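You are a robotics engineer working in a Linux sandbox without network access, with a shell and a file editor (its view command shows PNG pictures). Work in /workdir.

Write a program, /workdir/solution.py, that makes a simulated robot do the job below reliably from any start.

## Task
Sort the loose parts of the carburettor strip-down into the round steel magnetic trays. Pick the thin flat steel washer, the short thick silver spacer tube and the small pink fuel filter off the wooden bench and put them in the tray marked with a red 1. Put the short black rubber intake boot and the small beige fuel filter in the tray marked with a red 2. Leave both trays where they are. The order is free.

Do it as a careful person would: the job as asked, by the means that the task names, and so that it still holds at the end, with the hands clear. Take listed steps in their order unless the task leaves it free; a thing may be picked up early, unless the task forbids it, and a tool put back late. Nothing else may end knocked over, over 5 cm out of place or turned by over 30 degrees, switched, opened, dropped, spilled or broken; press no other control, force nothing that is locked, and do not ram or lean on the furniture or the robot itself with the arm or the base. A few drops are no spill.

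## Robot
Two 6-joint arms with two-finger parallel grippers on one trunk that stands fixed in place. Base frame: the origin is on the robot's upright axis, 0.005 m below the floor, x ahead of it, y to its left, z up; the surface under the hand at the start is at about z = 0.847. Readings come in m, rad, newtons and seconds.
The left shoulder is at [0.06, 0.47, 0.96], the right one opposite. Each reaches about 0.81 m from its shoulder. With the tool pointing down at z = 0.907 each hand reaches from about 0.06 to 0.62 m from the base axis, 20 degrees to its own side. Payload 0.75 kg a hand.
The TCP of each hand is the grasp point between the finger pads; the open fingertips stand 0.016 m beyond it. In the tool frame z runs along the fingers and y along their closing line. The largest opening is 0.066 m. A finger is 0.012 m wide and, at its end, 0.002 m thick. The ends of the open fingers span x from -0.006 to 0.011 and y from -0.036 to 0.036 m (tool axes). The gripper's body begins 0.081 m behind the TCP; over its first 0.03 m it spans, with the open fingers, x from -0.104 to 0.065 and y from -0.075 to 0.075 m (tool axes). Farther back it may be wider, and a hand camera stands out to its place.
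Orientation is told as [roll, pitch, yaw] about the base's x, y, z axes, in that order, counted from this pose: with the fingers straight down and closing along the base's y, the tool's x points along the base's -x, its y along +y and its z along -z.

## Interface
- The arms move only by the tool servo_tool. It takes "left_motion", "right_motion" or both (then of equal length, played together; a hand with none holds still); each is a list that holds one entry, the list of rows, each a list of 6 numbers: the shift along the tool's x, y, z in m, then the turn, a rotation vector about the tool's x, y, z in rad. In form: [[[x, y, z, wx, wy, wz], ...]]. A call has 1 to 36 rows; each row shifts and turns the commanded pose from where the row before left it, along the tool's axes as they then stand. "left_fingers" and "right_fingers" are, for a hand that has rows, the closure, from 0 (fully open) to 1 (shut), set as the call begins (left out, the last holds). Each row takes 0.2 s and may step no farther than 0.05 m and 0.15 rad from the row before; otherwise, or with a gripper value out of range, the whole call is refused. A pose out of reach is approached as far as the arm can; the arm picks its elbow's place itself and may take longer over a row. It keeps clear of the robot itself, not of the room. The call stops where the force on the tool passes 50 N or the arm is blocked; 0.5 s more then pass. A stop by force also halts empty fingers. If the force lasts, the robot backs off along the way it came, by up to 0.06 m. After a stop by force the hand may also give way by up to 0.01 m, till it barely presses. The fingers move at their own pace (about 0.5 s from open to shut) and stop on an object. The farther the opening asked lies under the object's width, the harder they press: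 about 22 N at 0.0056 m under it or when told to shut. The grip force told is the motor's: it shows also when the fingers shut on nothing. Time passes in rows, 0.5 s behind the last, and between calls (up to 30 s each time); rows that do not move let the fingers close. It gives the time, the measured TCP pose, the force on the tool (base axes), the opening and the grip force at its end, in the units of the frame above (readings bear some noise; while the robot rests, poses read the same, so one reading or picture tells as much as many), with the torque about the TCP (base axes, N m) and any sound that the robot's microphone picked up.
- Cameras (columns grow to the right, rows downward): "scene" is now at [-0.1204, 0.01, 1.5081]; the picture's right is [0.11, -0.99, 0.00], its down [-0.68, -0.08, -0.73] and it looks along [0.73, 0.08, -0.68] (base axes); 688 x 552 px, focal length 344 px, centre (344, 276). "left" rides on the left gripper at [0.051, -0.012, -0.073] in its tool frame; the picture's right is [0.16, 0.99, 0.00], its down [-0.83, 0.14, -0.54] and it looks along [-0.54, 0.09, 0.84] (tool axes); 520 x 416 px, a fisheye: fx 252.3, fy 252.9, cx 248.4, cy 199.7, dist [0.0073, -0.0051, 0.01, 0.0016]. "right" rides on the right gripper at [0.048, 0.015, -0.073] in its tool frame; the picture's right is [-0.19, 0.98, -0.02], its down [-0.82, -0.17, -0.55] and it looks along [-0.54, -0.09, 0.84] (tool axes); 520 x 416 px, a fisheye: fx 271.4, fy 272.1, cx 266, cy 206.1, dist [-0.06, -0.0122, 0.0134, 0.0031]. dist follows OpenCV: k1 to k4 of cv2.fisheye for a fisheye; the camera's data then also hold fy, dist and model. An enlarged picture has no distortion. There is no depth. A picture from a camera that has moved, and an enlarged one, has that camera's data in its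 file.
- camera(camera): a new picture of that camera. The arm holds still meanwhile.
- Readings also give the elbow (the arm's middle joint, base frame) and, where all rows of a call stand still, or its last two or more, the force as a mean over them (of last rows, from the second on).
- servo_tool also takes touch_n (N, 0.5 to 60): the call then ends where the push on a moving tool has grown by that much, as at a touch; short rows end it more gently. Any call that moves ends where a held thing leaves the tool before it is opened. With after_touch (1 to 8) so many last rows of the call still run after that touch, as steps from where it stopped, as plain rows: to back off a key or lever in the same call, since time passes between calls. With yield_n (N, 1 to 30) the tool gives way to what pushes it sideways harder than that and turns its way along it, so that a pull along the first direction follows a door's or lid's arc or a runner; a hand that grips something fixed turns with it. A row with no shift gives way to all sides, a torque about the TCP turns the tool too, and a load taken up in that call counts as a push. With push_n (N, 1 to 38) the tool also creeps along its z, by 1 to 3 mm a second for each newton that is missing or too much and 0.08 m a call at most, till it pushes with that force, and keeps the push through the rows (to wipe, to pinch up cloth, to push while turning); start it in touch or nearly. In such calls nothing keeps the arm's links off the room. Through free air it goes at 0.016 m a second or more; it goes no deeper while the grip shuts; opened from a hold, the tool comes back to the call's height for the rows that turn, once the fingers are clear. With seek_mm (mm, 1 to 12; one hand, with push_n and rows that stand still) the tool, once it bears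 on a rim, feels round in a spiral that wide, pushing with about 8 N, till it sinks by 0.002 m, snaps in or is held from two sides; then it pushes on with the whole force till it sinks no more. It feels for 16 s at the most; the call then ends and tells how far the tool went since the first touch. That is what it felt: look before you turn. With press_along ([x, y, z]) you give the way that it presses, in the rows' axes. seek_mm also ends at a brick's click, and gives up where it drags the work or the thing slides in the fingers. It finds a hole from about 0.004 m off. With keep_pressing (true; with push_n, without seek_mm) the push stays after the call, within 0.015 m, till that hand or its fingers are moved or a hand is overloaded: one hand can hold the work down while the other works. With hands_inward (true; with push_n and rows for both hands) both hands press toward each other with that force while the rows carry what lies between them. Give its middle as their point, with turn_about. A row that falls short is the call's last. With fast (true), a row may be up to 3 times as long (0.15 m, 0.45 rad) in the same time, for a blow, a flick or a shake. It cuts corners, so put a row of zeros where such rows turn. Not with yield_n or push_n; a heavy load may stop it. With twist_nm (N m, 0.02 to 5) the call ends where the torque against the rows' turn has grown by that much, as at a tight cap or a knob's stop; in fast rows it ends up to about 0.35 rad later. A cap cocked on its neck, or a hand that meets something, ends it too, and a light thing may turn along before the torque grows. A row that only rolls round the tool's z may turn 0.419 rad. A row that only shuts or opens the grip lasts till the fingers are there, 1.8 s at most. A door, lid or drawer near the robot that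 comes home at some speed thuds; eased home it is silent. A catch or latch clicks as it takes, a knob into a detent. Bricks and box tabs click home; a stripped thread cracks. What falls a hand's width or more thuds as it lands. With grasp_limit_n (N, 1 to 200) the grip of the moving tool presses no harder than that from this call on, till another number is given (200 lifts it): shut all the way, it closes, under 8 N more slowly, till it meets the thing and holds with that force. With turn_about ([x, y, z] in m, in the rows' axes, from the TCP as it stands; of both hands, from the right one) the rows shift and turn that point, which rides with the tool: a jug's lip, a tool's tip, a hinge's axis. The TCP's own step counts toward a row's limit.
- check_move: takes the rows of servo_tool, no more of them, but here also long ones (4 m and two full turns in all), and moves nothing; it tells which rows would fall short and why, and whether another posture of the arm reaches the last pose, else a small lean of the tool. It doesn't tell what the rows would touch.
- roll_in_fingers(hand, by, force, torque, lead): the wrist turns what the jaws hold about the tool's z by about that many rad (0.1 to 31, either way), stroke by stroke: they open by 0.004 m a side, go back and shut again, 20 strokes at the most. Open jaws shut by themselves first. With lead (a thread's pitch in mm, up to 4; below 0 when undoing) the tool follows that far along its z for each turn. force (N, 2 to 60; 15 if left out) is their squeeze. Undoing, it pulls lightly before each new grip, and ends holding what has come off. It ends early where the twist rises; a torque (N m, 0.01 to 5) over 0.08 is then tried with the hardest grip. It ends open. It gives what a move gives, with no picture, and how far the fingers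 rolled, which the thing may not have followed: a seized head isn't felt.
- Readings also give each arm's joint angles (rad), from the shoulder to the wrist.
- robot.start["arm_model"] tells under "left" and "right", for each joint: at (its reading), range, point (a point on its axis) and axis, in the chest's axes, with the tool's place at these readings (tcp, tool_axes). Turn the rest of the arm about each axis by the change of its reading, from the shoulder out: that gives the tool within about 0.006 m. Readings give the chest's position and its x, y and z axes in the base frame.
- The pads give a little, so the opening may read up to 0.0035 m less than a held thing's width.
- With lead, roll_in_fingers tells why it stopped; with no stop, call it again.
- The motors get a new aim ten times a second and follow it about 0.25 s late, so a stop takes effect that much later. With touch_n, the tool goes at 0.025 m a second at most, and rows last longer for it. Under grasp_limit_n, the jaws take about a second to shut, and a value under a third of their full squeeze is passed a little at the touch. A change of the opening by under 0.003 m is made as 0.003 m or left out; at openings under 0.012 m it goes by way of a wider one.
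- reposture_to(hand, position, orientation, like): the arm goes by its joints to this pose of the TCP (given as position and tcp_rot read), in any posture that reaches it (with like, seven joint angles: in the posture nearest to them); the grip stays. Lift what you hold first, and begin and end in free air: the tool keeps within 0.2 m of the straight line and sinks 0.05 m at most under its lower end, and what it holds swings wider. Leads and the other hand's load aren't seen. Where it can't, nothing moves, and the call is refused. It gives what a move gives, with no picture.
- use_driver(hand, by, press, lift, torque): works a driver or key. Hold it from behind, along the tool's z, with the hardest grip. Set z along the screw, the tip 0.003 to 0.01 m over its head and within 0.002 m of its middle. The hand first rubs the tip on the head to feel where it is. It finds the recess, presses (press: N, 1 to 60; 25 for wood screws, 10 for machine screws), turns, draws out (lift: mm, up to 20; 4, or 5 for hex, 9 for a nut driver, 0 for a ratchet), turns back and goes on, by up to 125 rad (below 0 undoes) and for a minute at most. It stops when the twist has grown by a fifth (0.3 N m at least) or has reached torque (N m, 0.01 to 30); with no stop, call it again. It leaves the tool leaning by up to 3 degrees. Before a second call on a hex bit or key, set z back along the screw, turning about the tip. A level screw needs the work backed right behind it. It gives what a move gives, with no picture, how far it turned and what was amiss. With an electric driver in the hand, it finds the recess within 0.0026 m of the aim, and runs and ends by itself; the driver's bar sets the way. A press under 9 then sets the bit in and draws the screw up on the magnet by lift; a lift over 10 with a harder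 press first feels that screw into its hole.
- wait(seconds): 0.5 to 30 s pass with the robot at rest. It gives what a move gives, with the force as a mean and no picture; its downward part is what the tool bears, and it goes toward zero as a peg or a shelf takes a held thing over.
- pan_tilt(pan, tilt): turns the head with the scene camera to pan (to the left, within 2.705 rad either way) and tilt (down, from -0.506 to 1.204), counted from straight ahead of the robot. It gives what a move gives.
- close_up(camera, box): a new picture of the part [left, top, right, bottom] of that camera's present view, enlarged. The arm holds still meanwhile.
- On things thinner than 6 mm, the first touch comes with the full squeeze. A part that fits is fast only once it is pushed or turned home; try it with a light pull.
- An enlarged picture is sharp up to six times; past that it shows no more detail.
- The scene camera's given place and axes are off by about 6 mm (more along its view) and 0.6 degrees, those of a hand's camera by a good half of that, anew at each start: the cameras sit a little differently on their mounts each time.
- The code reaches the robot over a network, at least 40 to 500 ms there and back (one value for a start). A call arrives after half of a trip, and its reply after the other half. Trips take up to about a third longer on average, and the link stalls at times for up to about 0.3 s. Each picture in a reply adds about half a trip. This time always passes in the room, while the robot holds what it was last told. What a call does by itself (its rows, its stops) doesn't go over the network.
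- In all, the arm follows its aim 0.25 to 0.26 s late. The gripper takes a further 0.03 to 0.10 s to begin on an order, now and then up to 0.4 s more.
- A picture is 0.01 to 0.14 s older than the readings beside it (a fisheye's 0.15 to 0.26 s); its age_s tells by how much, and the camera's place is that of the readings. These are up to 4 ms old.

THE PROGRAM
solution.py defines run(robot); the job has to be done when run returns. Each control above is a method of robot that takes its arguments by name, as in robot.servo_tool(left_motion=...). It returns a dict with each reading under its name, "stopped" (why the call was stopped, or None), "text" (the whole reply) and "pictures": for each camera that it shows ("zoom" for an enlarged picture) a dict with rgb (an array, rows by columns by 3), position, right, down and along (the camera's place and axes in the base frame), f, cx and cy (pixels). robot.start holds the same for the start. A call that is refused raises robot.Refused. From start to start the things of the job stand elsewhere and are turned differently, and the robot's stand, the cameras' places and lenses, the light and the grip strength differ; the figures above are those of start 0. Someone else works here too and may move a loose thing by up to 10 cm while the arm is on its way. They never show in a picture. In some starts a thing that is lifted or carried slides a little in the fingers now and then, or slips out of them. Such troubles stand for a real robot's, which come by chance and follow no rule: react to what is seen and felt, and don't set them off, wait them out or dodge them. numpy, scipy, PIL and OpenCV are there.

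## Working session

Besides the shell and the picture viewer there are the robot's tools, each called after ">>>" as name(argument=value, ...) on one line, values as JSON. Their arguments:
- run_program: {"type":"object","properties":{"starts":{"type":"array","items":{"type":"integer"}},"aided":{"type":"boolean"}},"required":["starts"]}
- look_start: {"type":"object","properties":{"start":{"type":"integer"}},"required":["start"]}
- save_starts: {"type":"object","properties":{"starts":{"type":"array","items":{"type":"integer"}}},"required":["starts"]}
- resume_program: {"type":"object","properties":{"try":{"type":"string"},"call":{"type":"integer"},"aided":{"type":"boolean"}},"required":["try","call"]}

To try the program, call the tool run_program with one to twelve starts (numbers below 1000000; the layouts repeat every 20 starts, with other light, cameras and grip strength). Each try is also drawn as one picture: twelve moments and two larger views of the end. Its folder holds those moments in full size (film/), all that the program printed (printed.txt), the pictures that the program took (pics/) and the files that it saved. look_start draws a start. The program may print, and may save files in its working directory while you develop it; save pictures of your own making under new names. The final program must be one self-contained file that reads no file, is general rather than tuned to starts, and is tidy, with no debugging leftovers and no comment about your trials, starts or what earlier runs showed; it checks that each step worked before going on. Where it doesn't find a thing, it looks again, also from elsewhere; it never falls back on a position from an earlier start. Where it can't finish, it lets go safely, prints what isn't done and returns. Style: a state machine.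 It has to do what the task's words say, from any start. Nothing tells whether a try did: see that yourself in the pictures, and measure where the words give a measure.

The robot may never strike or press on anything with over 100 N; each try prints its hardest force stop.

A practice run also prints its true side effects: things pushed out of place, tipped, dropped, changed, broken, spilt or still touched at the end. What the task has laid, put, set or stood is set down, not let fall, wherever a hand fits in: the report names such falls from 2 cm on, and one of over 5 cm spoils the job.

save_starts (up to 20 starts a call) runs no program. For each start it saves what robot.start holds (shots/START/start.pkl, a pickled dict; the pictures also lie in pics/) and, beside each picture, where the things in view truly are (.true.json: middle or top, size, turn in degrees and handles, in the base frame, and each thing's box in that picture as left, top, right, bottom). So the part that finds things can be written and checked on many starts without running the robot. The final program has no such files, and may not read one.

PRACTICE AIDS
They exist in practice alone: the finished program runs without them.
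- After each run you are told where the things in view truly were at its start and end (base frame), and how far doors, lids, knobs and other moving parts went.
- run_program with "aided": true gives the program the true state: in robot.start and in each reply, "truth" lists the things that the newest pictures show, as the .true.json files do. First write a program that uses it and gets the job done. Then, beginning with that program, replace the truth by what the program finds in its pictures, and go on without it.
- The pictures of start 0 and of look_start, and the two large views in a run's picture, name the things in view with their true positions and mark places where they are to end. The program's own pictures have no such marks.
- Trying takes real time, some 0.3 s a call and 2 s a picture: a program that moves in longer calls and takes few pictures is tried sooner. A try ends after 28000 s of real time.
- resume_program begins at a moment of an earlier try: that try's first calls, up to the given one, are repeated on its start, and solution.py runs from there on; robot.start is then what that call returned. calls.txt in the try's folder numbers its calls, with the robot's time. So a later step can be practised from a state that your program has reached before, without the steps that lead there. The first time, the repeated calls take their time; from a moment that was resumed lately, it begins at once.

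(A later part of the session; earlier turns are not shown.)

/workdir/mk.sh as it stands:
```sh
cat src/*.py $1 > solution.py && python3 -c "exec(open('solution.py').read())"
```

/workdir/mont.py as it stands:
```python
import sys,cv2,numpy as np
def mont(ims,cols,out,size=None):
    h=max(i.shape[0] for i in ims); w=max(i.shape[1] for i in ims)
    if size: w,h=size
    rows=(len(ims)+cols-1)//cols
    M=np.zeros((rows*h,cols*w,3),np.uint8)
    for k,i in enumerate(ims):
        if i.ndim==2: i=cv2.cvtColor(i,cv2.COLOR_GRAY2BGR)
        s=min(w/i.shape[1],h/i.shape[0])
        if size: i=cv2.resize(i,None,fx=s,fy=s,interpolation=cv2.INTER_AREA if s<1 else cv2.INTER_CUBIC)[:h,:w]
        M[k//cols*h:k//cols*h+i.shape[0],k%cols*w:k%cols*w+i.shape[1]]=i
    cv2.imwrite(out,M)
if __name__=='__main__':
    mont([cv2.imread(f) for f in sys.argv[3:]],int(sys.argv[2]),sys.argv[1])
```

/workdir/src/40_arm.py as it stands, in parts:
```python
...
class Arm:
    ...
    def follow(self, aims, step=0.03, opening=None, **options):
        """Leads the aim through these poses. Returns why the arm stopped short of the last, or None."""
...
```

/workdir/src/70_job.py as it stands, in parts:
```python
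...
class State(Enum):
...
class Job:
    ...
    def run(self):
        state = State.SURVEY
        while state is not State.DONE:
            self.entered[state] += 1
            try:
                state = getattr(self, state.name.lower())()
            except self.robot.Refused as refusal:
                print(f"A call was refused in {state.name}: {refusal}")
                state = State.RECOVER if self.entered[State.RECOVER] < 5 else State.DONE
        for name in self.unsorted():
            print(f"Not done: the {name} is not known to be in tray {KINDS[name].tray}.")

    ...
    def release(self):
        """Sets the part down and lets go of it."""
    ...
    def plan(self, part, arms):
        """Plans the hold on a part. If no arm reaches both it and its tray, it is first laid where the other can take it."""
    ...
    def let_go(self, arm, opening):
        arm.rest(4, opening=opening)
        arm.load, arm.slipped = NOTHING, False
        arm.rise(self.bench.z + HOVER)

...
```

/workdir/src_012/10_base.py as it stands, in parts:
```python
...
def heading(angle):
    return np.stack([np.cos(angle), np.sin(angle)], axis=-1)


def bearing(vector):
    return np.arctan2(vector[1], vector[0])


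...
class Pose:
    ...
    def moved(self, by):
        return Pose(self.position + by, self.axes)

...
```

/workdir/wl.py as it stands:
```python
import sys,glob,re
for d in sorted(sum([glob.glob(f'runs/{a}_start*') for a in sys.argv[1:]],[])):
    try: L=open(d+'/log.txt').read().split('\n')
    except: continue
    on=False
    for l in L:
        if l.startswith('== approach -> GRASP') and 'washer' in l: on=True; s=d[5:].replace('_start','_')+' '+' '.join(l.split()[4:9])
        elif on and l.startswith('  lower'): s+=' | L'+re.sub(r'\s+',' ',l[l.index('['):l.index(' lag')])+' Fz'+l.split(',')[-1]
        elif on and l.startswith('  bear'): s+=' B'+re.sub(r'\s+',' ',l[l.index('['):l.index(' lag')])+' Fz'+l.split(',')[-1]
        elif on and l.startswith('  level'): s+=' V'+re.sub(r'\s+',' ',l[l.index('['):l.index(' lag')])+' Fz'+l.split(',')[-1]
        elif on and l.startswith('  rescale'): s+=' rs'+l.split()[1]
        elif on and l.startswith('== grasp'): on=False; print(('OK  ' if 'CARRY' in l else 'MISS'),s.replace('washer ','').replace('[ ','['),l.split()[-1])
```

>>> run_program(starts=[5,9,10,11,12])

```text
start 5: the program ran to its end; ended at 502 s after 290 calls; force stops 0; side effects: none; picture: runs/013_start5/film.png
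truly, at the start (base frame, m): steel washer middle [0.48, 0.417, 0.971], turned -158.0 degrees; magnetic tray 1 top [0.437, 0.214, 0.982], turned -95.0 degrees; intake boot middle [0.39, 0.072, 0.99], turned -49.0 degrees; magnetic tray 2 top [0.64, 0.046, 0.982], turned -9.0 degrees; spacer middle [0.46, 0.335, 0.983], turned -49.0 degrees; fuel filter middle [0.537, 0.385, 0.981], turned -104.0 degrees; fuel filter middle [0.437, -0.11, 0.981], turned 135.0 degrees; magnetic tray middle [0.437, 0.214, 0.99], turned -95.0 degrees; measuring jug middle [0.641, -0.486, 1.049], turned -109.0 degrees; jet spanner middle [0.646, 0.348, 0.972], turned -6.0 degrees
truly, at the end (base frame, m): steel washer middle [0.421, 0.223, 0.983], turned 167.0 degrees; magnetic tray 1 top [0.435, 0.213, 0.982], turned -94.0 degrees; intake boot middle [0.651, 0.057, 1.002], turned -83.0 degrees; magnetic tray 2 top [0.641, 0.045, 0.982], turned -9.0 degrees; spacer middle [0.45, 0.225, 0.995], turned -36.0 degrees; fuel filter middle [0.435, 0.188, 0.993], turned 145.0 degrees; fuel filter middle [0.619, 0.035, 0.993], turned 143.0 degrees; measuring jug middle [0.641, -0.486, 1.049], turned -109.0 degrees; magnetic tray middle [0.435, 0.213, 0.99], turned -94.0 degrees
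truly, parts that move: fourth drain screw turns from 0 (shut) to 360 (open) degrees: 0 at the start, 0 to 0 on the way, 0 at the end
check washe -> SURVEY; noloc boot (0.05,); tray missed 2; release boot -> SURVEY

start 9: the program ran to its end; ended at 326 s after 196 calls; force stops 0; side effects: none; picture: runs/013_start9/film.png
truly, at the start (base frame, m): steel washer middle [0.303, 0.151, 0.874], turned -4.0 degrees; magnetic tray 1 top [0.465, 0.07, 0.884], turned -85.0 degrees; intake boot middle [0.446, -0.067, 0.892], turned 28.0 degrees; magnetic tray 2 top [0.583, -0.046, 0.884], turned -85.0 degrees; spacer middle [0.483, 0.25, 0.885], turned -140.0 degrees; fuel filter middle [0.413, 0.294, 0.884], turned 112.0 degrees; fuel filter middle [0.431, -0.282, 0.884], turned 145.0 degrees; magnetic tray middle [0.465, 0.07, 0.891], turned -85.0 degrees; magnetic tray middle [0.583, -0.046, 0.889], turned -85.0 degrees; jet spanner middle [0.624, 0.224, 0.875], turned -20.0 degrees; brass brush middle [0.641, 0.128, 0.884], turned -10.0 degrees; hardened old gasket middle [0.622, -0.275, 0.874]
truly, at the end (base frame, m): steel washer middle [0.452, 0.084, 0.885], turned 24.0 degrees; magnetic tray 1 top [0.465, 0.07, 0.884], turned -84.0 degrees; intake boot middle [0.61, -0.055, 0.903], turned 18.0 degrees; magnetic tray 2 top [0.582, -0.046, 0.884], turned -85.0 degrees; spacer middle [0.448, 0.066, 0.896], turned 136.0 degrees; fuel filter middle [0.487, 0.088, 0.895], turned 134.0 degrees; fuel filter middle [0.569, -0.038, 0.895], turned -127.0 degrees; float bowl middle [0.564, 0.565, 0.89], turned -77.0 degrees; choke lever middle [0.558, 0.686, 0.945], turned to -0.0 degrees (shut 0.0, open 72.0); float bowl middle [0.547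, 0.636, 0.89], turned -77.0 degrees; top cover middle [0.654, 0.586, 0.974], turned -77.0 degrees; throttle lever middle [0.606, 0.684, 0.971], turned to -0.0 degrees (shut 0.0, open 55.0); carburettor bank middle [0.587, 0.683, 0.926], turned -77.0 degrees; float bowl middle [0.531, 0.707, 0.89], turned -77.0 degrees; measuring jug middle [0.699, -0.545, 0.941], turned -94.0 degrees; hardened old gasket middle [0.622, -0.275, 0.874]
truly, parts that move: choke lever turns from 0 (shut) to 72 (open) degrees: -0 at the start, -0 to -0 on the way, -0 at the end; throttle lever turns from 0 (shut) to 55 (open) degrees: -0 at the start, -0 to -0 on the way, -0 at the end; third drain screw turns from 0 (shut) to 360 (open) degrees: 0 at the start, 0 to 0 on the way, 0 at the end; fourth drain screw turns from 0 (shut) to 360 (open) degrees: 0 at the start, 0 to 0 on the way, 0 at the end

start 10: the program ran to its end; ended at 401 s after 192 calls; force stops 0; side effects: none; picture: runs/013_start10/film.png
truly, at the start (base frame, m): steel washer middle [0.506, 0.109, 0.87], turned 125.0 degrees; magnetic tray 1 top [0.333, -0.057, 0.88], turned -42.0 degrees; intake boot middle [0.276, -0.21, 0.887], turned -149.0 degrees; magnetic tray 2 top [0.466, -0.246, 0.88], turned -90.0 degrees; spacer middle [0.446, 0.155, 0.88], turned -174.0 degrees; fuel filter middle [0.456, 0.224, 0.88], turned -128.0 degrees; fuel filter middle [0.577, -0.245, 0.88], turned 141.0 degrees; magnetic tray middle [0.333, -0.057, 0.887], turned -42.0 degrees; magnetic tray middle [0.466, -0.246, 0.885], turned -90.0 degrees; jet spanner middle [0.545, 0.121, 0.871], turned -22.0 degrees; brass brush middle [0.623, 0.037, 0.881], turned -37.0 degrees; grease tin lid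 middle [0.681, -0.133, 0.899], turned -112.0 degrees; grease tin middle [0.681, -0.133, 0.886], turned -112.0 degrees; hardened old gasket middle [0.601, -0.433, 0.87]
truly, at the end (base frame, m): steel washer middle [0.326, -0.042, 0.881], turned 141.0 degrees; magnetic tray 1 top [0.333, -0.057, 0.88], turned -42.0 degrees; intake boot middle [0.447, -0.231, 0.898], turned -125.0 degrees; magnetic tray 2 top [0.463, -0.246, 0.88], turned -90.0 degrees; spacer middle [0.351, -0.055, 0.891], turned 102.0 degrees; fuel filter middle [0.318, -0.07, 0.891], turned 117.0 degrees; fuel filter middle [0.474, -0.266, 0.891], turned -160.0 degrees; choke lever middle [0.539, 0.592, 0.94], turned to -0.0 degrees (shut 0.0, open 72.0); float bowl middle [0.539, 0.472, 0.886], turned -80.0 degrees; float bowl middle [0.526, 0.543, 0.886], turned -80.0 degrees; throttle lever middle [0.587, 0.588, 0.967], turned to -0.0 degrees (shut 0.0, open 55.0); carburettor bank middle [0.568, 0.588, 0.922], turned -80.0 degrees; float bowl middle [0.513, 0.614, 0.886], turned -80.0 degrees; top cover middle [0.604, 0.631, 0.969], turned -80.0 degrees; measuring jug middle [0.609, -0.59, 0.938], turned -111.0 degrees; magnetic tray middle [0.463, -0.246, 0.885], turned -90.0 degrees
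truly, parts that move: choke lever turns from 0 (shut) to 72 (open) degrees: -0 at the start, -0 to -0 on the way, -0 at the end; throttle lever turns from 0 (shut) to 55 (open) degrees: -0 at the start, -0 to -0 on the way, -0 at the end; second drain screw turns from 0 (shut) to 360 (open) degrees: -0 at the start, -0 to -0 on the way, -0 at the end; third drain screw turns from 0 (shut) to 360 (open) degrees: 0 at the start, 0 to 0 on the way, 0 at the end; fourth drain screw turns from 0 (shut) to 360 (open) degrees: 0 at the start, 0 to 0 on the way, 0 at the end; caliper slider slides from 0 (shut) to 145 (open) mm: 57.8 at the start, 57.8 to 57.8 on the way, 57.8 at the end

start 11: the program ran to its end; ended at 379 s after 235 calls; force stops 0; side effects: none; picture: runs/013_start11/film.png
truly, at the start (base frame, m): steel washer middle [0.548, 0.366, 0.969], turned -100.0 degrees; magnetic tray 1 top [0.381, 0.199, 0.98], turned 155.0 degrees; intake boot middle [0.353, 0.018, 0.988], turned 123.0 degrees; magnetic tray 2 top [0.617, 0.009, 0.98], turned -116.0 degrees; spacer middle [0.637, 0.394, 0.981], turned -64.0 degrees; fuel filter middle [0.589, 0.294, 0.98], turned 7.0 degrees; fuel filter middle [0.495, -0.178, 0.98], turned -48.0 degrees; magnetic tray middle [0.381, 0.199, 0.988], turned 155.0 degrees; measuring jug middle [0.654, -0.412, 1.04], turned -122.0 degrees; hardened old gasket middle [0.598, -0.255, 0.969]; magnetic tray middle [0.617, 0.009, 0.986], turned -116.0 degrees
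truly, at the end (base frame, m): steel washer middle [0.369, 0.211, 0.981], turned -108.0 degrees; magnetic tray 1 top [0.381, 0.198, 0.98], turned 155.0 degrees; intake boot middle [0.617, 0.04, 1.001], turned 141.0 degrees; magnetic tray 2 top [0.617, 0.009, 0.98], turned -115.0 degrees; spacer middle [0.393, 0.213, 0.993], turned -41.0 degrees; fuel filter middle [0.382, 0.186, 0.992], turned -40.0 degrees; fuel filter middle [0.596, -0.005, 0.992], turned 39.0 degrees; magnetic tray middle [0.381, 0.198, 0.988], turned 155.0 degrees; measuring jug middle [0.654, -0.412, 1.04], turned -122.0 degrees; hardened old gasket middle [0.598, -0.255, 0.969]; jet spanner middle [0.688, 0.33, 0.97], turned 1.0 degrees
truly, parts that move: fourth drain screw turns from 0 (shut) to 360 (open) degrees: 0 at the start, 0 to 0 on the way, 0 at the end; caliper slider slides from 0 (shut) to 162 (open) mm: 64.7 at the start, 64.7 to 64.7 on the way, 64.7 at the end
stop 63.3 stopped in row 5 (left hand): the held thing left the tool; the commanded p [8.3, -2.1, 5.6]; carry washe -> SURVEY

start 12: the program ran to its end; ended at 455 s after 297 calls; force stops 0; side effects: none; picture: runs/013_start12/film.png
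truly, at the start (base frame, m): magnetic tray 1 top [0.46, 0.012, 0.939], turned -109.0 degrees; intake boot middle [0.546, -0.198, 0.947], turned 155.0 degrees; magnetic tray 2 top [0.69, -0.13, 0.939], turned -88.0 degrees; spacer middle [0.474, 0.203, 0.94], turned 168.0 degrees; fuel filter middle [0.723, 0.188, 0.939], turned -68.0 degrees; fuel filter middle [0.671, -0.271, 0.939], turned -16.0 degrees; magnetic tray middle [0.46, 0.012, 0.946], turned -109.0 degrees
truly, at the end (base frame, m): steel washer middle [0.451, 0.025, 0.94], turned 63.0 degrees; magnetic tray 1 top [0.462, 0.015, 0.939], turned -109.0 degrees; intake boot middle [0.696, -0.152, 0.959], turned 169.0 degrees; magnetic tray 2 top [0.691, -0.125, 0.939], turned -88.0 degrees; spacer middle [0.441, -0.005, 0.952], turned 129.0 degrees; fuel filter middle [0.481, 0.021, 0.95], turned -53.0 degrees; fuel filter middle [0.68, -0.114, 0.95], turned 27.0 degrees; float bowl middle [0.704, 0.524, 0.945], turned -80.0 degrees; float bowl middle [0.691, 0.6, 0.945], turned -80.0 degrees; choke lever middle [0.705, 0.653, 1.004], turned to -0.0 degrees (shut 0.0, open 72.0); float bowl middle [0.677, 0.677, 0.945], turned -80.0 degrees
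truly, parts that move: choke lever turns from 0 (shut) to 72 (open) degrees: -0 at the start, -0 to -0 on the way, -0 at the end; second drain screw turns from 0 (shut) to 360 (open) degrees: -0 at the start, -0 to -0 on the way, -0 at the end; third drain screw turns from 0 (shut) to 360 (open) degrees: 0 at the start, 0 to 0 on the way, 0 at the end; fourth drain screw turns from 0 (shut) to 360 (open) degrees: 0 at the start, 0 to 0 on the way, 0 at the end; first drain screw turns from 0 (shut) to 360 (open) degrees: 0 at the start, 0 to 0 on the way, 0 at the end; caliper slider slides from 0 (shut) to 155 (open) mm: 62.1 at the start, 62.1 to 62.1 on the way, 62.1 at the end
stop 64.1 stopped in row 5 (left hand): the held thing left the tool; the commanded p [-5.0, 3.7, -4.0];   travel False [ 21.2 107.2 -29.9][-3.1  7.2 -8.9] lag[0. 0. 0.] F[-5.0, 3.7, -4.0]; carry washe -> SURVEY; noloc pink  (0.05,); tray missed 1; release pink  -> SURVEY;   cal right [-1.7 -3.2  6.2] 0.83
```

```bash
cd /workdir; python3 wl.py 013; for s in 11 12; do echo "--- $s"; grep -n -B8 -A14 "^!! stop" runs/013_start$s/log.txt | cut -c1-210; done
```

```text
OK   013_10 l p0 tw-60 r0.582 | L[-0.7 -1.2 0.8][-0.2 -0.1 -0. ] Fz 1.1] B[3.8 0.2 -7. ][-0.2 -1.7 0.2] Fz 10.2] roll0.4 rs0.983 0.0156
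OK   013_11 l p5 tw-0 r0.510 | L[0.5 -0.6 1. ][-0. -0.4 -0.1] Fz 6.0] B[-1. 0.1 -6.6][0. -1.2 0.1] Fz 12.5] roll0.0 rs0.978 0.0
OK   013_11 l p5 tw0 r0.489 | L[-2.9 0.4 1.4][0.1 0.4 -0. ] Fz 5.9] B[-0.6 -0. -5.1][-0.1 -2. 0. ] Fz 12.5] roll0.1 0.0175
OK   013_12 l p20 tw0 r0.541 | L[-0.7 0.8 -6. ][0.1 0.2 0.1] Fz 2.8] B[0.2 0.1 -5.2][-0.1 -0.8 -0. ] Fz 6.5] roll-0.0 rs1.034 0.0167
OK   013_12 l p20 tw0 r0.545 | L[0.5 0.2 -0.9][-0.1 0.1 0.2] Fz -6.8] B[1.6 0.1 -3. ][-0.1 -0.9 0. ] Fz 7.5] roll0.2 0.0167
OK   013_5 l p0 tw0 r0.424 | L[-0.7 -0.3 -3.4][0. 0.3 -0.1] Fz 4.7] B[0.2 0.3 -5.6][0.1 -0.3 0.1] Fz 11.1] roll-0.1 rs1.009 0.0175
OK   013_9 l p5 tw-0 r0.380 | L[1.6 -0.7 -0.4][0.1 0.1 0.1] Fz 7.4] B[0.3 0. -4.3][-0.1 -0. 0.1] Fz 8.9] roll0.0 rs0.969 0.0156
--- 11
10-  travel True [-2.5  1.3  1.5][0.5 0.2 0.1] lag[-2.5  1.3  1.5] F[-26.2, 6.8, -14.1]
11-  settle True [ 0.9  0.  -1.3][-0.1  0.1  0. ] lag[  2.8   0.5 -17.2] F[21.4, -4.3, 3.1]
12-  loc [ 0.4  0.1 -2.2][ 0.   0.2 -0.4] wrist [ 0.9  0.1 -2.2]
13-  confirm 1 washer True 0.85 [-0.2  0.3]
14-  lower 53.4 [ 0.5 -0.6  1. ][-0.  -0.4 -0.1] lag[  1.6  -0.8 -14.3] F[24.4, -5.0, 6.0]
15-  bear [-1.   0.1 -6.6][ 0.  -1.2  0.1] lag[  0.6  -0.6 -14.3] F[17.4, -3.6, 12.5] roll0.0
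16-  rescale 0.978 z0.969 wash@0.550,0.364 pink@0.593,0.293 spac@0.641,0.395 beig@0.500,-0.180 boot@0.354,0.012
17-   text 63.3 stopped in row 5 (left hand): the held thing left the tool; the commanded pose is now the measured one
18:!! stop 63.3 stopped in row 5 (left hand): the held thing left the tool; the commanded p [8.3, -2.1, 5.6]
19-  rise False True lag [ 0.2  0.2 -2.3]
20-== grasp -> CARRY opening 0.0
21-  rise True True lag [-0.5  0.4 -6.5]
22-== carry -> SURVEY 
23-!! carry washe -> SURVEY
24-  confirm scene pink filter True 0.60 [0.3 0.1]
25-  confirm scene spacer True 0.66 [-0.5 -0.4]
26-  confirm scene beige filter True 0.57 [0.2 0. ]
27-  confirm scene boot True 0.78 [0.3 0.1]
28-== survey -> CHOOSE z0.969 s1.08 12 wash0.79@0.552,0.363 pink0.60@0.594,0.293 spac0.66@0.640,0.395 beig0.57@0.500,-0.180 boot0.78@0.354,0.012
29-== choose -> APPROACH l washer p5 tw0 r0.489 w20+8 c0.3
30-  travel True [-1.9  1.  -6.7][ 0.1  1.5 -0.2] lag[-1.9  1.  -6.7] F[-21.4, 5.3, -8.6]
31-  loc [ 0.5 -1.1  1. ][-0.1 -0.1  0.2] wrist [-0.1 -1.3  1. ]
32-  confirm 2 washer True 0.85 [-0.3 -1.2]
--- 12
11-  loc [-0.7 -0.2  1. ][ 0.  0. -0.] wrist [-0.6  0.2  1.1]
12-  confirm 1 washer True 0.81 [ 0.6 -0.1]
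13-  lower 50.5 [-0.7  0.8 -6. ][0.1 0.2 0.1] lag[ -0.2   0.2 -10.9] F[3.5, -4.0, 2.8]
14-  bear [ 0.2  0.1 -5.2][-0.1 -0.8 -0. ] lag[ -0.1   0.3 -10.9] F[0.2, -0.1, 6.5] roll-0.0
15-  rescale 1.034 z0.926 wash@0.583,0.136 pink@0.726,0.193 spac@0.472,0.208 beig@0.678,-0.269 boot@0.549,-0.196
16-  rise False True lag [ -0.3  -0.7 -15.4]
17-== grasp -> CARRY opening 0.0167
18-   text 64.1 stopped in row 5 (left hand): the held thing left the tool; the commanded pose is now the measured one
19:!! stop 64.1 stopped in row 5 (left hand): the held thing left the tool; the commanded p [-5.0, 3.7, -4.0]
20-!!   travel False [ 21.2 107.2 -29.9][-3.1  7.2 -8.9] lag[0. 0. 0.] F[-5.0, 3.7, -4.0]
21-  rise False True lag [-0.5  0.3 -5.5]
22-== carry -> SURVEY 
23-!! carry washe -> SURVEY
24-  confirm scene pink filter True 0.55 [-0.3 -0.3]
25-  confirm scene spacer True 0.66 [-0.1  0.2]
26-  confirm scene beige filter True 0.64 [-0.3 -0. ]
27-  confirm scene boot True 0.81 [0.2 0. ]
28-== survey -> CHOOSE z0.926 s1.04 12 wash0.70@0.567,0.128 pink0.55@0.725,0.193 spac0.66@0.472,0.208 beig0.64@0.677,-0.269 boot0.81@0.550,-0.196
29-== choose -> APPROACH l washer p20 tw-0 r0.545 w19+8 c7.0
30-  travel True [-2.  -0.5 -8.9][-0.1  1.4 -0.1] lag[-2.  -0.5 -8.9] F[-17.1, 11.5, -5.2]
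31-  loc [-3.4  0.4 -0.1][-0.  -0.1 -0. ] wrist [-2.9  2.3 -0.2]
32-  confirm 2 washer True 0.80 [ 0.1 -0.4]
33-== approach -> GRASP l washer p20 tw0 r0.545 w20+8 c7.5
```

```bash
cd /workdir; for s in 5 12; do echo "--- $s"; grep -n -B4 -A12 "^!! noloc" runs/013_start$s/log.txt | cut -c1-200; done; tail -32 runs/013_start5/log.txt | cut -c1-200; ls runs/013_start5/pics | tail -50 | tr '\n' ' '
```

```text
--- 5
119-  lower 341.9 [-0.2  0.9  0.2][-0.2 -0.1  0.2] lag[-0.9  0.9 -1. ] F[0.5, -2.1, 6.9]
120-  rise True True lag [ -0.4  -0.2 -27.1]
121-== grasp -> CARRY opening 0.0334
122-  travel True [  0.7  -0.5 -10.5][-0.   1.3 -0.4] lag[  0.7  -0.5 -10.5] F[-30.6, 13.7, -11.2]
123:!! noloc boot (0.05,)
124-!! tray missed 2
125-  travel True [  6.1   0.7 -21.5][-0.8  1.8  1.2] lag[  6.1   0.7 -21.5] F[10.7, -17.1, 0.7]
126-== carry -> RELEASE l boot p55 tw42 r0.385 w42+8 c14.9 opening 0.0327
127-  settle True [0.6 0.  0.8][ 0.4 -0.3 -0.1] lag[-1.1 -1.2 -5.9] F[-4.7, 6.2, 1.3]
128-  lower 369.9 [ 0.  0. -0.][-0.  -0.1 -0. ] lag[-1.   1.2 -2.3] F[0.9, -1.8, 5.1]
129-  bear [  0.6  -0.8 -12.2][0.2 0.2 0.2] lag[-0.4  0.4 -2.3] F[-0.6, -1.8, 7.5] roll-0.0
130-  rise False True lag [ -0.5  -1.5 -25.7]
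131-== release -> SURVEY 
132-!! release boot -> SURVEY
133-  confirm scene boot True 0.79 [-2.  -2.2]
134-== survey -> CHOOSE z0.970 s1.10 12 wash0.49@0.423,0.220 pink0.62@0.436,0.187 spac0.65@0.453,0.223 beig0.62@0.628,0.031 boot0.79@0.389,0.070
135-== choose -> APPROACH l boot p50 tw41 r0.393 w43+8 c13.4
--- 12
62-  lower 175.9 [ 0.2  0.9 -1.8][-0.3 -0.2 -0.1] lag[-0.7 -1.  -7.3] F[-6.2, 1.4, 3.1]
63-  rise True True lag [  2.4  -0.1 -43.6]
64-== grasp -> CARRY opening 0.0235
65-  travel True [  3.5   1.6 -27.2][ 0.2  2.9 -0.1] lag[  3.5   1.6 -27.2] F[18.3, -16.8, 3.2]
66:!! noloc pink  (0.05,)
67-!! tray missed 1
68-  travel True [-12.3  -1.2 -13. ][ 0.4  1.6 -0.7] lag[ -1.6  -1.1 -13. ] F[-32.7, 6.1, -4.3]
69-== carry -> RELEASE l pink filter p60 tw-42 r0.578 w23+8 c16.1 opening 0.0235
70-  settle True [0.5 0.7 0.1][ 0.1 -0.2  0.3] lag[-0.4 -1.2 -6.6] F[-8.8, 1.7, 3.1]
71-  lower 196.3 [-0.4  1.8 -2.2][-0.2 -0.  -0.1] lag[-0.8  0.6 -8.8] F[10.5, -2.1, 5.2]
72-  bear [ 0.5 -0.2 -9.9][ 0.1 -0.7 -0.1] lag[-0.3  0.4 -8.8] F[-7.8, 3.3, 6.8] roll-0.1
73-  rise False True lag [  1.6   0.3 -41.9]
74-== release -> SURVEY 
75-!! release pink  -> SURVEY
76-  confirm scene pink filter True 0.72 [2.  2.7]
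77-  confirm scene spacer True 0.66 [ 0.1 -0.1]
78-  confirm scene beige filter True 0.64 [-2.   0.4]
!! release boot -> SURVEY
  confirm scene boot True 0.79 [-2.  -2.2]
== survey -> CHOOSE z0.970 s1.10 12 wash0.49@0.423,0.220 pink0.62@0.436,0.187 spac0.65@0.453,0.223 beig0.62@0.628,0.031 boot0.79@0.389,0.070
== choose -> APPROACH l boot p50 tw41 r0.393 w43+8 c13.4
  travel True [-0.7 -1.3 -1.7][0.1 0.4 0.3] lag[-0.7 -1.3 -1.7] F[-0.5, -1.8, 7.1]
  loc [-1.9  1.7  0.7][-0.3 -0.2 -0.4] wrist [-0.1  1.5  0.3]
  confirm 20 boot True 0.80 [0.4 0. ]
== approach -> GRASP l boot p50 tw41 r0.393 w42+8 c13.6
  travel True [-3.9 -0.6 -9.6][-0.6  0.8  0.6] lag[-3.9 -0.6 -9.6] F[-9.5, 12.3, -3.6]
  settle True [-0.3 -0.4 -1.2][ 0.2 -0.3 -0.3] lag[-1.9 -1.6 -3.7] F[0.1, -4.2, 7.0]
  loc [ 1.3 -0.6 -1.1][0.3 0.3 0.4] wrist [ 1.  -0.8 -0.3]
  confirm 21 boot True 0.80 [ 0.2 -0.1]
  lower 438.1 [-0.2  1.8 -1.6][-0.5 -0.1 -0.4] lag[-1.1  1.5 -2.5] F[1.3, -2.0, 6.3]
  rise True True lag [  0.   -1.2 -26.2]
== grasp -> CARRY opening 0.0325
  travel True [ -1.6  -2.5 -10.7][0.  1.3 0. ] lag[ -1.6  -2.5 -10.7] F[-27.0, 15.6, -11.7]
  loc [ 2.   4.6 -5. ][-1.6  1.4 -1. ] wrist [ 3.6 -3.8 -1.3]
  confirm 22 beige filter True 0.68 [-3.   1.5]
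  travel True [-15.3  -2.  -11.9][ 0.4  1.6 -0.4] lag[ -0.9  -1.7 -11.9] F[-25.7, 13.8, -7.3]
== carry -> RELEASE l boot p55 tw-21 r0.570 w42+3 c12.0 opening 0.0325
  settle True [ 0.1 -1.2 -2.5][ 0.1  0.2 -0. ] lag[ -1.6  -4.2 -11.5] F[-32.2, 15.5, -8.9]
  lower 458.4 [ 3.1  0.8 -1.8][ 0.4 -0.4 -0.6] lag[  1.6  -3.4 -13.3] F[26.7, -13.4, 10.8]
  bear [-0.2  0.2  0.1][-0.1 -0.4  0. ] lag[  1.3  -3.2 -13.3] F[26.6, -14.2, 10.4] roll-0.7
  rise False True lag [ -1.   -1.8 -11.3]
== release -> CHECK 
  confirm 23 beige filter True 0.68 [ 2.3 -1.1]
  confirm 24 boot True 0.61 [ 5.6 -3.1]
== check -> CHOOSE 0.61 moved 12 off 21
== choose -> SURVEY 
== survey -> CHOOSE z0.970 s1.10 12 wash0.49@0.423,0.220 pink0.62@0.436,0.187 spac0.65@0.453,0.223 beig0.68@0.632,0.024 boot0.61@0.667,0.052
== choose -> FINISH 
== finish -> DONE 
274_zoom.json 274_zoom.png 275_zoom.json 275_zoom.png 276_zoom.json 276_zoom.png 280_zoom.json 280_zoom.png 281_zoom.json 281_zoom.png 286_zoom.json 286_zoom.png 287_zoom.json 287_zoom.png 293_zoom.json 293_zoom.png 294_zoom.json 294_zoom.png 305_zoom.json 305_zoom.png 309_scene.json 309_scene.png 310_zoom.json 310_zoom.png 311_zoom.json 311_zoom.png 312_zoom.json 312_zoom.png 313_zoom.json 313_zoom.png 314_zoom.json 314_zoom.png 315_zoom.json 315_zoom.png 316_zoom.json 316_zoom.png 317_zoom.json 317_zoom.png 320_scene.json 320_scene.png 321_zoom.json 321_zoom.png 324_scene.json 324_scene.png 325_zoom.json 325_zoom.png 326_zoom.json 326_zoom.png 327_zoom.json 327_zoom.png 
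```

```bash
cd /workdir; awk '{print substr($0,1,150)}' runs/013_start12/calls.txt | sed -n 28,52p; echo; awk '{print substr($0,1,150)}' runs/013_start11/calls.txt | sed -n 36,50p; grep -l "left the tool" runs/*/log.txt; grep -B12 "left the tool" runs/009_start3/log.txt | grep "==" | tail -2; cat exp3.py | head -60
```

```text
28 42.2 s close_up
29 43.5 s close_up
30 45.8 s servo_tool
31 47.5 s servo_tool
32 47.7 s close_up
33 48.5 s close_up
34 50.5 s servo_tool
35 52.9 s servo_tool
36 55.2 s servo_tool
37 58.5 s servo_tool
38 60.7 s servo_tool
39 61.6 s reposture_to
40 64.1 s servo_tool
41 66.0 s servo_tool
42 68.5 s servo_tool
43 69.8 s servo_tool
44 70.7 s reposture_to
45 76.1 s servo_tool
46 78.0 s servo_tool
47 78.3 s camera
48 78.5 s close_up
49 78.9 s close_up
50 79.2 s close_up
51 79.5 s close_up
52 79.8 s close_up

36 50.4 s close_up
37 52.3 s servo_tool
38 53.4 s servo_tool
39 55.6 s servo_tool
40 57.9 s servo_tool
41 61.2 s servo_tool
42 63.3 s servo_tool
43 64.2 s reposture_to
44 66.3 s servo_tool
45 68.1 s servo_tool
46 69.6 s servo_tool
47 73.0 s servo_tool
48 74.9 s servo_tool
49 75.0 s camera
50 75.3 s close_up
runs/009_start3/log.txt
runs/012_start10/log.txt
runs/012_start12/log.txt
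runs/013_start11/log.txt
runs/013_start12/log.txt
== carry -> RELEASE l washer p0 tw-0 r0.427 w18+3 c0.0 opening 0.0158


def hand_pose(point, closing, pitch):
    axes = about_z(closing - np.pi / 2) @ turned_by([0, -pitch, 0]) @ FINGERS_DOWN
    return Pose(point + UP*.005*abs(np.sin(pitch)) - axes @ FINGERTIP, axes)

def run(robot):
    np.set_printoptions(precision=1,suppress=True,linewidth=200)
    arms=[Arm(robot,h) for h in HANDS]
    top=max(1.15,*[a.read.position[2] for a in arms])
    sv=Survey(robot,arms,robot.start['pictures']['scene'])
    scene=sv.take(sv.interest((.83,.99),.35),top,.03)
    T=robot.camera(camera='scene')['truth']+robot.start['truth']
    import pickle
    pickle.dump(dict(mosaic=(cv2.imencode('.png',scene.rgb)[1],scene.lens,scene.axes,scene.position,sv.seen),truth=T,hand=[]),open('data.pkl','wb'))
    t=[t for t in T if t['name']=='steel washer'][0]; z=t['foot_top_z'][0]
    w=fit_part(scene,Part('washer',np.array(t['centre'][:2]),z,True),.03)
    a=min(arms,key=lambda a:distance(a.shoulder,w.xy)); az=bearing(w.xy-a.shoulder[:2])
    pitch=max(0,np.arcsin((distance(a.shoulder,w.xy)-.54)/.2)) if distance(a.shoulder,w.xy)>.54 else 0
    G=lambda h:hand_pose(np.append(w.xy,z+h),az+np.pi/2,pitch)
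    def see(tag,slack=.01):
        nonlocal w
        v=localise(scene,a.look(),z,.05 if tag=='hover' else .015)
        if v is None: print(tag,'nolocal'); return
        a.correct(v); n=fit_part(v,w,slack); d=n.xy-w.xy
        if n.score>.4: w=n
    E=lambda:((a.pose.position-G(0).position)@about_z(az)*1e3,np.degrees(rows_along([G(0),a.pose])[0,3:5]))
    a.go(hand_pose(np.append(a.shoulder[:2]+.42*heading(az),top),az+np.pi/2,0),G(.12),G(.07),G(.07))
    m=a.mount[1]; a.calibrate(); print('r',distance(a.shoulder,w.xy).round(3),'cal',(a.mount[1]-m)*1e3,a.mount_fit)
    for press,pitch in ((3,pitch),(0,pitch),(3,max(pitch,.45))):
        a.go(G(.09),G(.07),G(.07))
        see('hover',.03)
        a.steer(G(.02),opening=.03); see('low')
        a.steer(G(.006),step=.006)
        o=dict(push_n=press,press_along=list(-a.aim.axes[2])) if press else {}
        if press: s=a.rest(6,**o)
        else: s=a.steer(G(-.005),step=.004)
        e=E(); 
        a.rest(4,opening=0,**o); c=a.opening; f=a.reply[a.name+'_force']
        a.go(G(.035),step=.01); print(press,round(pitch,2),*e,f,'closed',c,'lifted',a.opening,s); a.photograph(FINGER_BOX)
        if a.opening>.008:
            a.steer(G(.008)); a.steer(G(0))
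        a.rest(3,opening=.035)
```

```bash
cd /workdir; grep -B9 "left the tool" runs/012_start12/log.txt | cut -c1-170 | head -24; cat > solution.py <<'E'
def run(robot):
    for k in range(7):
        robot.close_up(camera="left", box=[190,150,310,270])
        r=robot.wait(seconds=0.5 if k<3 else 5)
        print(r["t"], r["left_grip_width"], r["left_grip_force"], end="; ")
E
```

```text
  travel True [ -2.8  -1.7 -10.9][ 0.4  1.5 -0.4] lag[ -2.8  -1.7 -10.9] F[-33.0, 8.3, -6.5]
  loc [-0.2  2.1 -1.9][-0.4  1.  -0.2] wrist [ 1.2 -0.4  0.7]
  confirm 5 pink filter True 0.70 [-1.  -0.8]
== approach -> GRASP l pink filter p50 tw-27 r0.576 w22+8 c16.5
  travel True [-17.5   2.1 -12.8][ 0.3  1.5 -0.6] lag[ -2.3   2.2 -12.8] F[-32.1, 9.8, -6.8]
  settle True [ 0.1 -1.1  1. ][-0.  -0.4  0.2] lag[ -0.9   1.1 -11.8] F[-33.0, 9.8, -4.2]
  loc [-0.1 -0.1 -0.2][-0.   0.2 -0.1] wrist [ 0.  -0.5  0.3]
  confirm 6 pink filter True 0.70 [ 0.3 -0. ]
  lower 133.5 [-0.2  0.1 -1.6][-0.2  0.1 -0.2] lag[ 0.  -0.4 -7. ] F[-3.7, 0.2, 3.4]
   text 135.6 stopped in row 1 (left hand): the held thing left the tool; the commanded pose is now the measured one
!! stop 135.6 stopped in row 1 (left hand): the held thing left the tool; the commanded p [0.6, 0.9, -0.4]
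```

>>> resume_program(try="013_start12", call=38)

```text
start 12: the program ran to its end; ended at 89 s after 14 calls; force stops 0; side effects: washer is still touched; picture: runs/014_start12/film.png
truly, at the start (base frame, m): magnetic tray 1 top [0.46, 0.012, 0.939], turned -109.0 degrees; intake boot middle [0.546, -0.198, 0.947], turned 155.0 degrees; magnetic tray 2 top [0.69, -0.13, 0.939], turned -88.0 degrees; spacer middle [0.474, 0.203, 0.94], turned 168.0 degrees; fuel filter middle [0.723, 0.188, 0.939], turned -68.0 degrees; fuel filter middle [0.671, -0.271, 0.939], turned -16.0 degrees; magnetic tray middle [0.46, 0.012, 0.946], turned -109.0 degrees
truly, at the end (base frame, m): steel washer middle [0.574, 0.138, 0.978], turned 123.0 degrees; magnetic tray 1 top [0.46, 0.012, 0.939], turned -109.0 degrees; intake boot middle [0.546, -0.198, 0.947], turned 155.0 degrees; magnetic tray 2 top [0.69, -0.13, 0.939], turned -88.0 degrees; spacer middle [0.474, 0.203, 0.94], turned 168.0 degrees; fuel filter middle [0.671, -0.271, 0.939], turned -16.0 degrees; jet spanner middle [0.724, 0.109, 0.929], turned -2.0 degrees; magnetic tray middle [0.46, 0.012, 0.946], turned -109.0 degrees; brass brush middle [0.786, 0.032, 0.938], turned 17.0 degrees; magnetic tray middle [0.69, -0.13, 0.944], turned -88.0 degrees; cross-head screwdriver middle [0.941, 0.23, 0.941], turned -174.0 degrees; flat screwdriver middle [0.953, 0.163, 0.941], turned -179.0 degrees; grease brush middle [0.859, -0.055, 0.932], turned 0.0 degrees; float bowl middle [0.704, 0.524, 0.945], turned -80.0 degrees; grease tin lid middle [0.91, -0.154, 0.959], turned -144.0 degrees; grease tin middle [0.91, -0.154, 0.945], turned -144.0 degrees
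truly, parts that move: choke lever turns from 0 (shut) to 72 (open) degrees: -0 at the start, -0 to -0 on the way, -0 at the end
62.2 0.0167 9.1; 63.6 0.0167 9.2; 65.2 0.0167 8.6; 71.1 0.0167 9.1; 77.2 0.0167 8.8; 83.2 0.0167 8.7; 89.2 0.0167 9.1;
```

```bash
cd /workdir; ls runs/014_start12/pics/*zoom.png | tail -7; python3 - <<'E'
from mont import mont
import cv2,glob
F=sorted(glob.glob('runs/014_start12/pics/*zoom.png'))[-7:]
mont([cv2.imread(F[k]) for k in (0,2,6)],3,'v/a.png',(450,450))
E
sed -n '/choose -> APPROACH l pink/,/check ->/p' runs/012_start12/log.txt | sed -n 10,22p | cut -c1-170
```

```text
runs/014_start12/pics/048_zoom.png
runs/014_start12/pics/050_zoom.png
runs/014_start12/pics/053_zoom.png
runs/014_start12/pics/055_zoom.png
runs/014_start12/pics/058_zoom.png
runs/014_start12/pics/061_zoom.png
runs/014_start12/pics/064_zoom.png
  lower 133.5 [-0.2  0.1 -1.6][-0.2  0.1 -0.2] lag[ 0.  -0.4 -7. ] F[-3.7, 0.2, 3.4]
   text 135.6 stopped in row 1 (left hand): the held thing left the tool; the commanded pose is now the measured one
!! stop 135.6 stopped in row 1 (left hand): the held thing left the tool; the commanded p [0.6, 0.9, -0.4]
  rise False True lag [  0.5  -0.3 -24.6]
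== grasp -> CARRY opening 0.0214
  travel True [  2.7   1.4 -27.2][-0.   2.8 -0.2] lag[  2.7   1.4 -27.2] F[10.7, -8.0, -2.1]
  loc [ 1.3 -2.   2.6][ 0.5 -1.1  0.4] wrist [-1.5  1.2  0.5]
  confirm 7 washer True 0.48 [-0.9  1.3]
  travel True [ -3.2   1.5 -10.7][-0.2  1.1 -0.1] lag[ -3.2   1.5 -10.7] F[-17.4, 18.4, -8.2]
== carry -> RELEASE l pink filter p35 tw-2 r0.486 w22+3 c3.4 opening 0.0214
  settle True [ 0.3 -0.3 -0.5][ 0.1 -0.1  0.2] lag[-0.6  1.6 -2.9] F[2.5, -3.3, 6.2]
  lower 153.7 [ 0.8 -0.9 -0.2][ 0.3 -0.1  0. ] lag[ 0.3  0.6 -3.1] F[2.6, -2.8, 6.6]
  bear [ 2.1 -0.2 -3.5][ 0.1 -0.9 -0.1] lag[ 2.3  0.5 -3.1] F[3.1, -3.4, 7.3]
```

View /workdir/v/a.png

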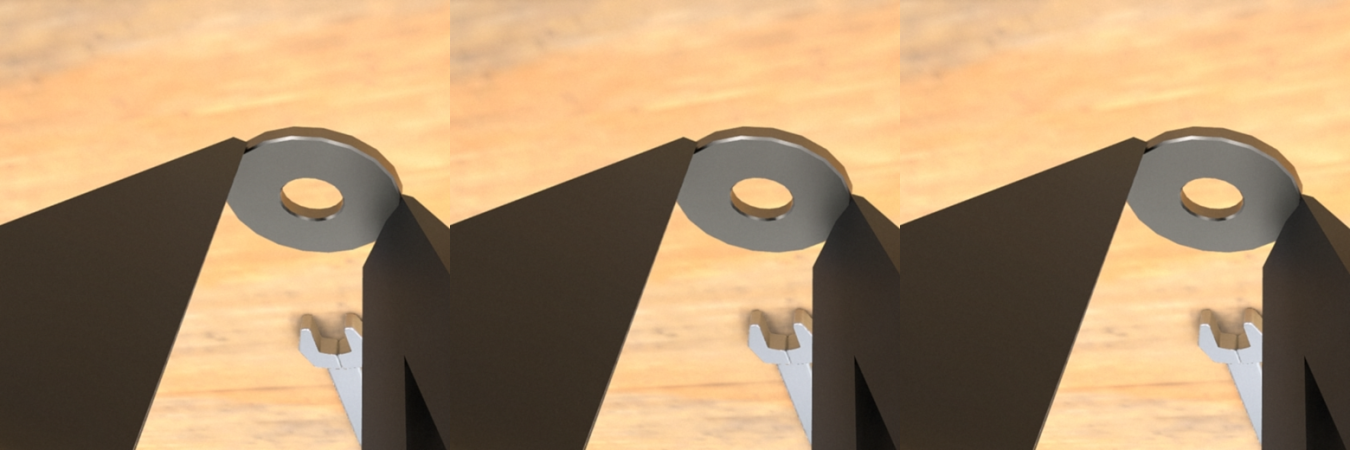

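```bash
cd /workdir; cat > solution.py <<'E'
def run(robot):
    for step in (0.006, 0.012, 0.02, 0.03, 0.04):
        for way in (1, -1):
            n = round(0.12 / step)
            r = robot.servo_tool(left_motion=[[[way*0.8*step, 0, -way*0.5*step, 0, 0, 0]] * n])
            print(step, r["t"], r["left_grip_width"], r["left_grip_force"], r["stopped"], end="; ")
            if r["stopped"]: return
E
```

```text
(no output)
```

>>> resume_program(try="013_start12", call=38)

```text
start 12: the program ran to its end; ended at 72 s after 3 calls; force stops 0; side effects: washer was dropped, not set down; steel washer was let fall 6 cm into its place; picture: runs/015_start12/film.png
truly, at the start (base frame, m): magnetic tray 1 top [0.46, 0.012, 0.939], turned -109.0 degrees; intake boot middle [0.546, -0.198, 0.947], turned 155.0 degrees; magnetic tray 2 top [0.69, -0.13, 0.939], turned -88.0 degrees; spacer middle [0.474, 0.203, 0.94], turned 168.0 degrees; fuel filter middle [0.723, 0.188, 0.939], turned -68.0 degrees; fuel filter middle [0.671, -0.271, 0.939], turned -16.0 degrees; magnetic tray middle [0.46, 0.012, 0.946], turned -109.0 degrees
truly, at the end (base frame, m): steel washer middle [0.568, 0.14, 0.928], turned 121.0 degrees; magnetic tray 1 top [0.46, 0.012, 0.939], turned -109.0 degrees; intake boot middle [0.546, -0.198, 0.947], turned 155.0 degrees; magnetic tray 2 top [0.69, -0.13, 0.939], turned -88.0 degrees; spacer middle [0.474, 0.203, 0.94], turned 168.0 degrees; fuel filter middle [0.671, -0.271, 0.939], turned -16.0 degrees; magnetic tray middle [0.46, 0.012, 0.946], turned -109.0 degrees; jet spanner middle [0.724, 0.109, 0.929], turned -2.0 degrees; brass brush middle [0.786, 0.032, 0.938], turned 17.0 degrees; magnetic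 tray middle [0.69, -0.13, 0.944], turned -88.0 degrees; flat screwdriver middle [0.953, 0.163, 0.941], turned -179.0 degrees; grease brush middle [0.859, -0.055, 0.932], turned 0.0 degrees; float bowl middle [0.704, 0.524, 0.945], turned -80.0 degrees
0.006 65.4 0.0167 9.2 None; 0.006 70.1 0.0167 9.3 None; 0.012 71.9 0.0 3.0 stopped in row 4 (left hand): the held thing left the tool; the commanded pose is now the measured one;
```

```bash
cd /workdir; cat > solution.py <<'E'
def run(robot):
    for step in (0.006, 0.012, 0.02, 0.03, 0.04, 0.02, 0.02, 0.02):
        for way in (1, -1):
            n = round(0.12 / step)
            r = robot.servo_tool(left_motion=[[[way*0.8*step, 0, -way*0.5*step, 0, 0, 0]] * n], grasp_limit_n=3)
            print(step, r["t"], r["left_grip_width"], r["left_grip_force"], r["stopped"], end="; ")
            if r["stopped"]: return
E
```

```text
(no output)
```

>>> resume_program(try="013_start12", call=38)

```text
start 12: the program ran to its end; ended at 63 s after 1 calls; force stops 0; side effects: steel washer was let fall 4 cm into its place; picture: runs/016_start12/film.png
truly, at the start (base frame, m): magnetic tray 1 top [0.46, 0.012, 0.939], turned -109.0 degrees; intake boot middle [0.546, -0.198, 0.947], turned 155.0 degrees; magnetic tray 2 top [0.69, -0.13, 0.939], turned -88.0 degrees; spacer middle [0.474, 0.203, 0.94], turned 168.0 degrees; fuel filter middle [0.723, 0.188, 0.939], turned -68.0 degrees; fuel filter middle [0.671, -0.271, 0.939], turned -16.0 degrees; magnetic tray middle [0.46, 0.012, 0.946], turned -109.0 degrees
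truly, at the end (base frame, m): 
0.006 62.5 0.0 0.0 stopped in row 3 (left hand): the held thing left the tool; the commanded pose is now the measured one;
```

```bash
cd /workdir; cat > exp4.py <<'E'


class Exp(Job):
    n = 0
    def choose(self):
        global GRIP_FORCE
        GRIP_FORCE = (4, 10, 30)[self.n % 3]
        self.approaches.clear()
        if self.n >= 9 or self.entered[State.CHOOSE] > 25 or "washer" not in self.bench.parts: return State.FINISH
        self.plan(self.bench.parts["washer"], self.arms)
        return State.APPROACH
    def grasp(self):
        r = super().grasp()
        if r is not State.CARRY: print(f"miss{GRIP_FORCE}", end="; ")
        return r
    def carry(self):
        arm = self.grip.arm; self.n += 1
        o = arm.opening; k = 0; home = arm.aim
        while k < 5 and not arm.slipped:
            arm.follow([home.moved(0.06 * np.append(heading(bearing(arm.shoulder - home.position)), 0.6)), home], step=0.015); k += 1
        print(f"F{GRIP_FORCE} p{np.degrees(self.grip.pitch):.0f} o{o*1e3:.1f}", f"SLIP{k}" if arm.slipped else "ok", end="; ")
        self.place, self.sure_of_height = self.grip, False
        if arm.slipped: self.let_go(arm, MAX_OPENING)
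        else: self.release()
        self.bench.parts["washer"] = self.grip.part
        return State.CHOOSE


def run(robot):
    Exp(robot).run()
E
sh mk.sh exp4.py; sed -i 's/^        for name in self.unsorted():$/        for name in []:/' solution.py
```

```text
(no output)
```

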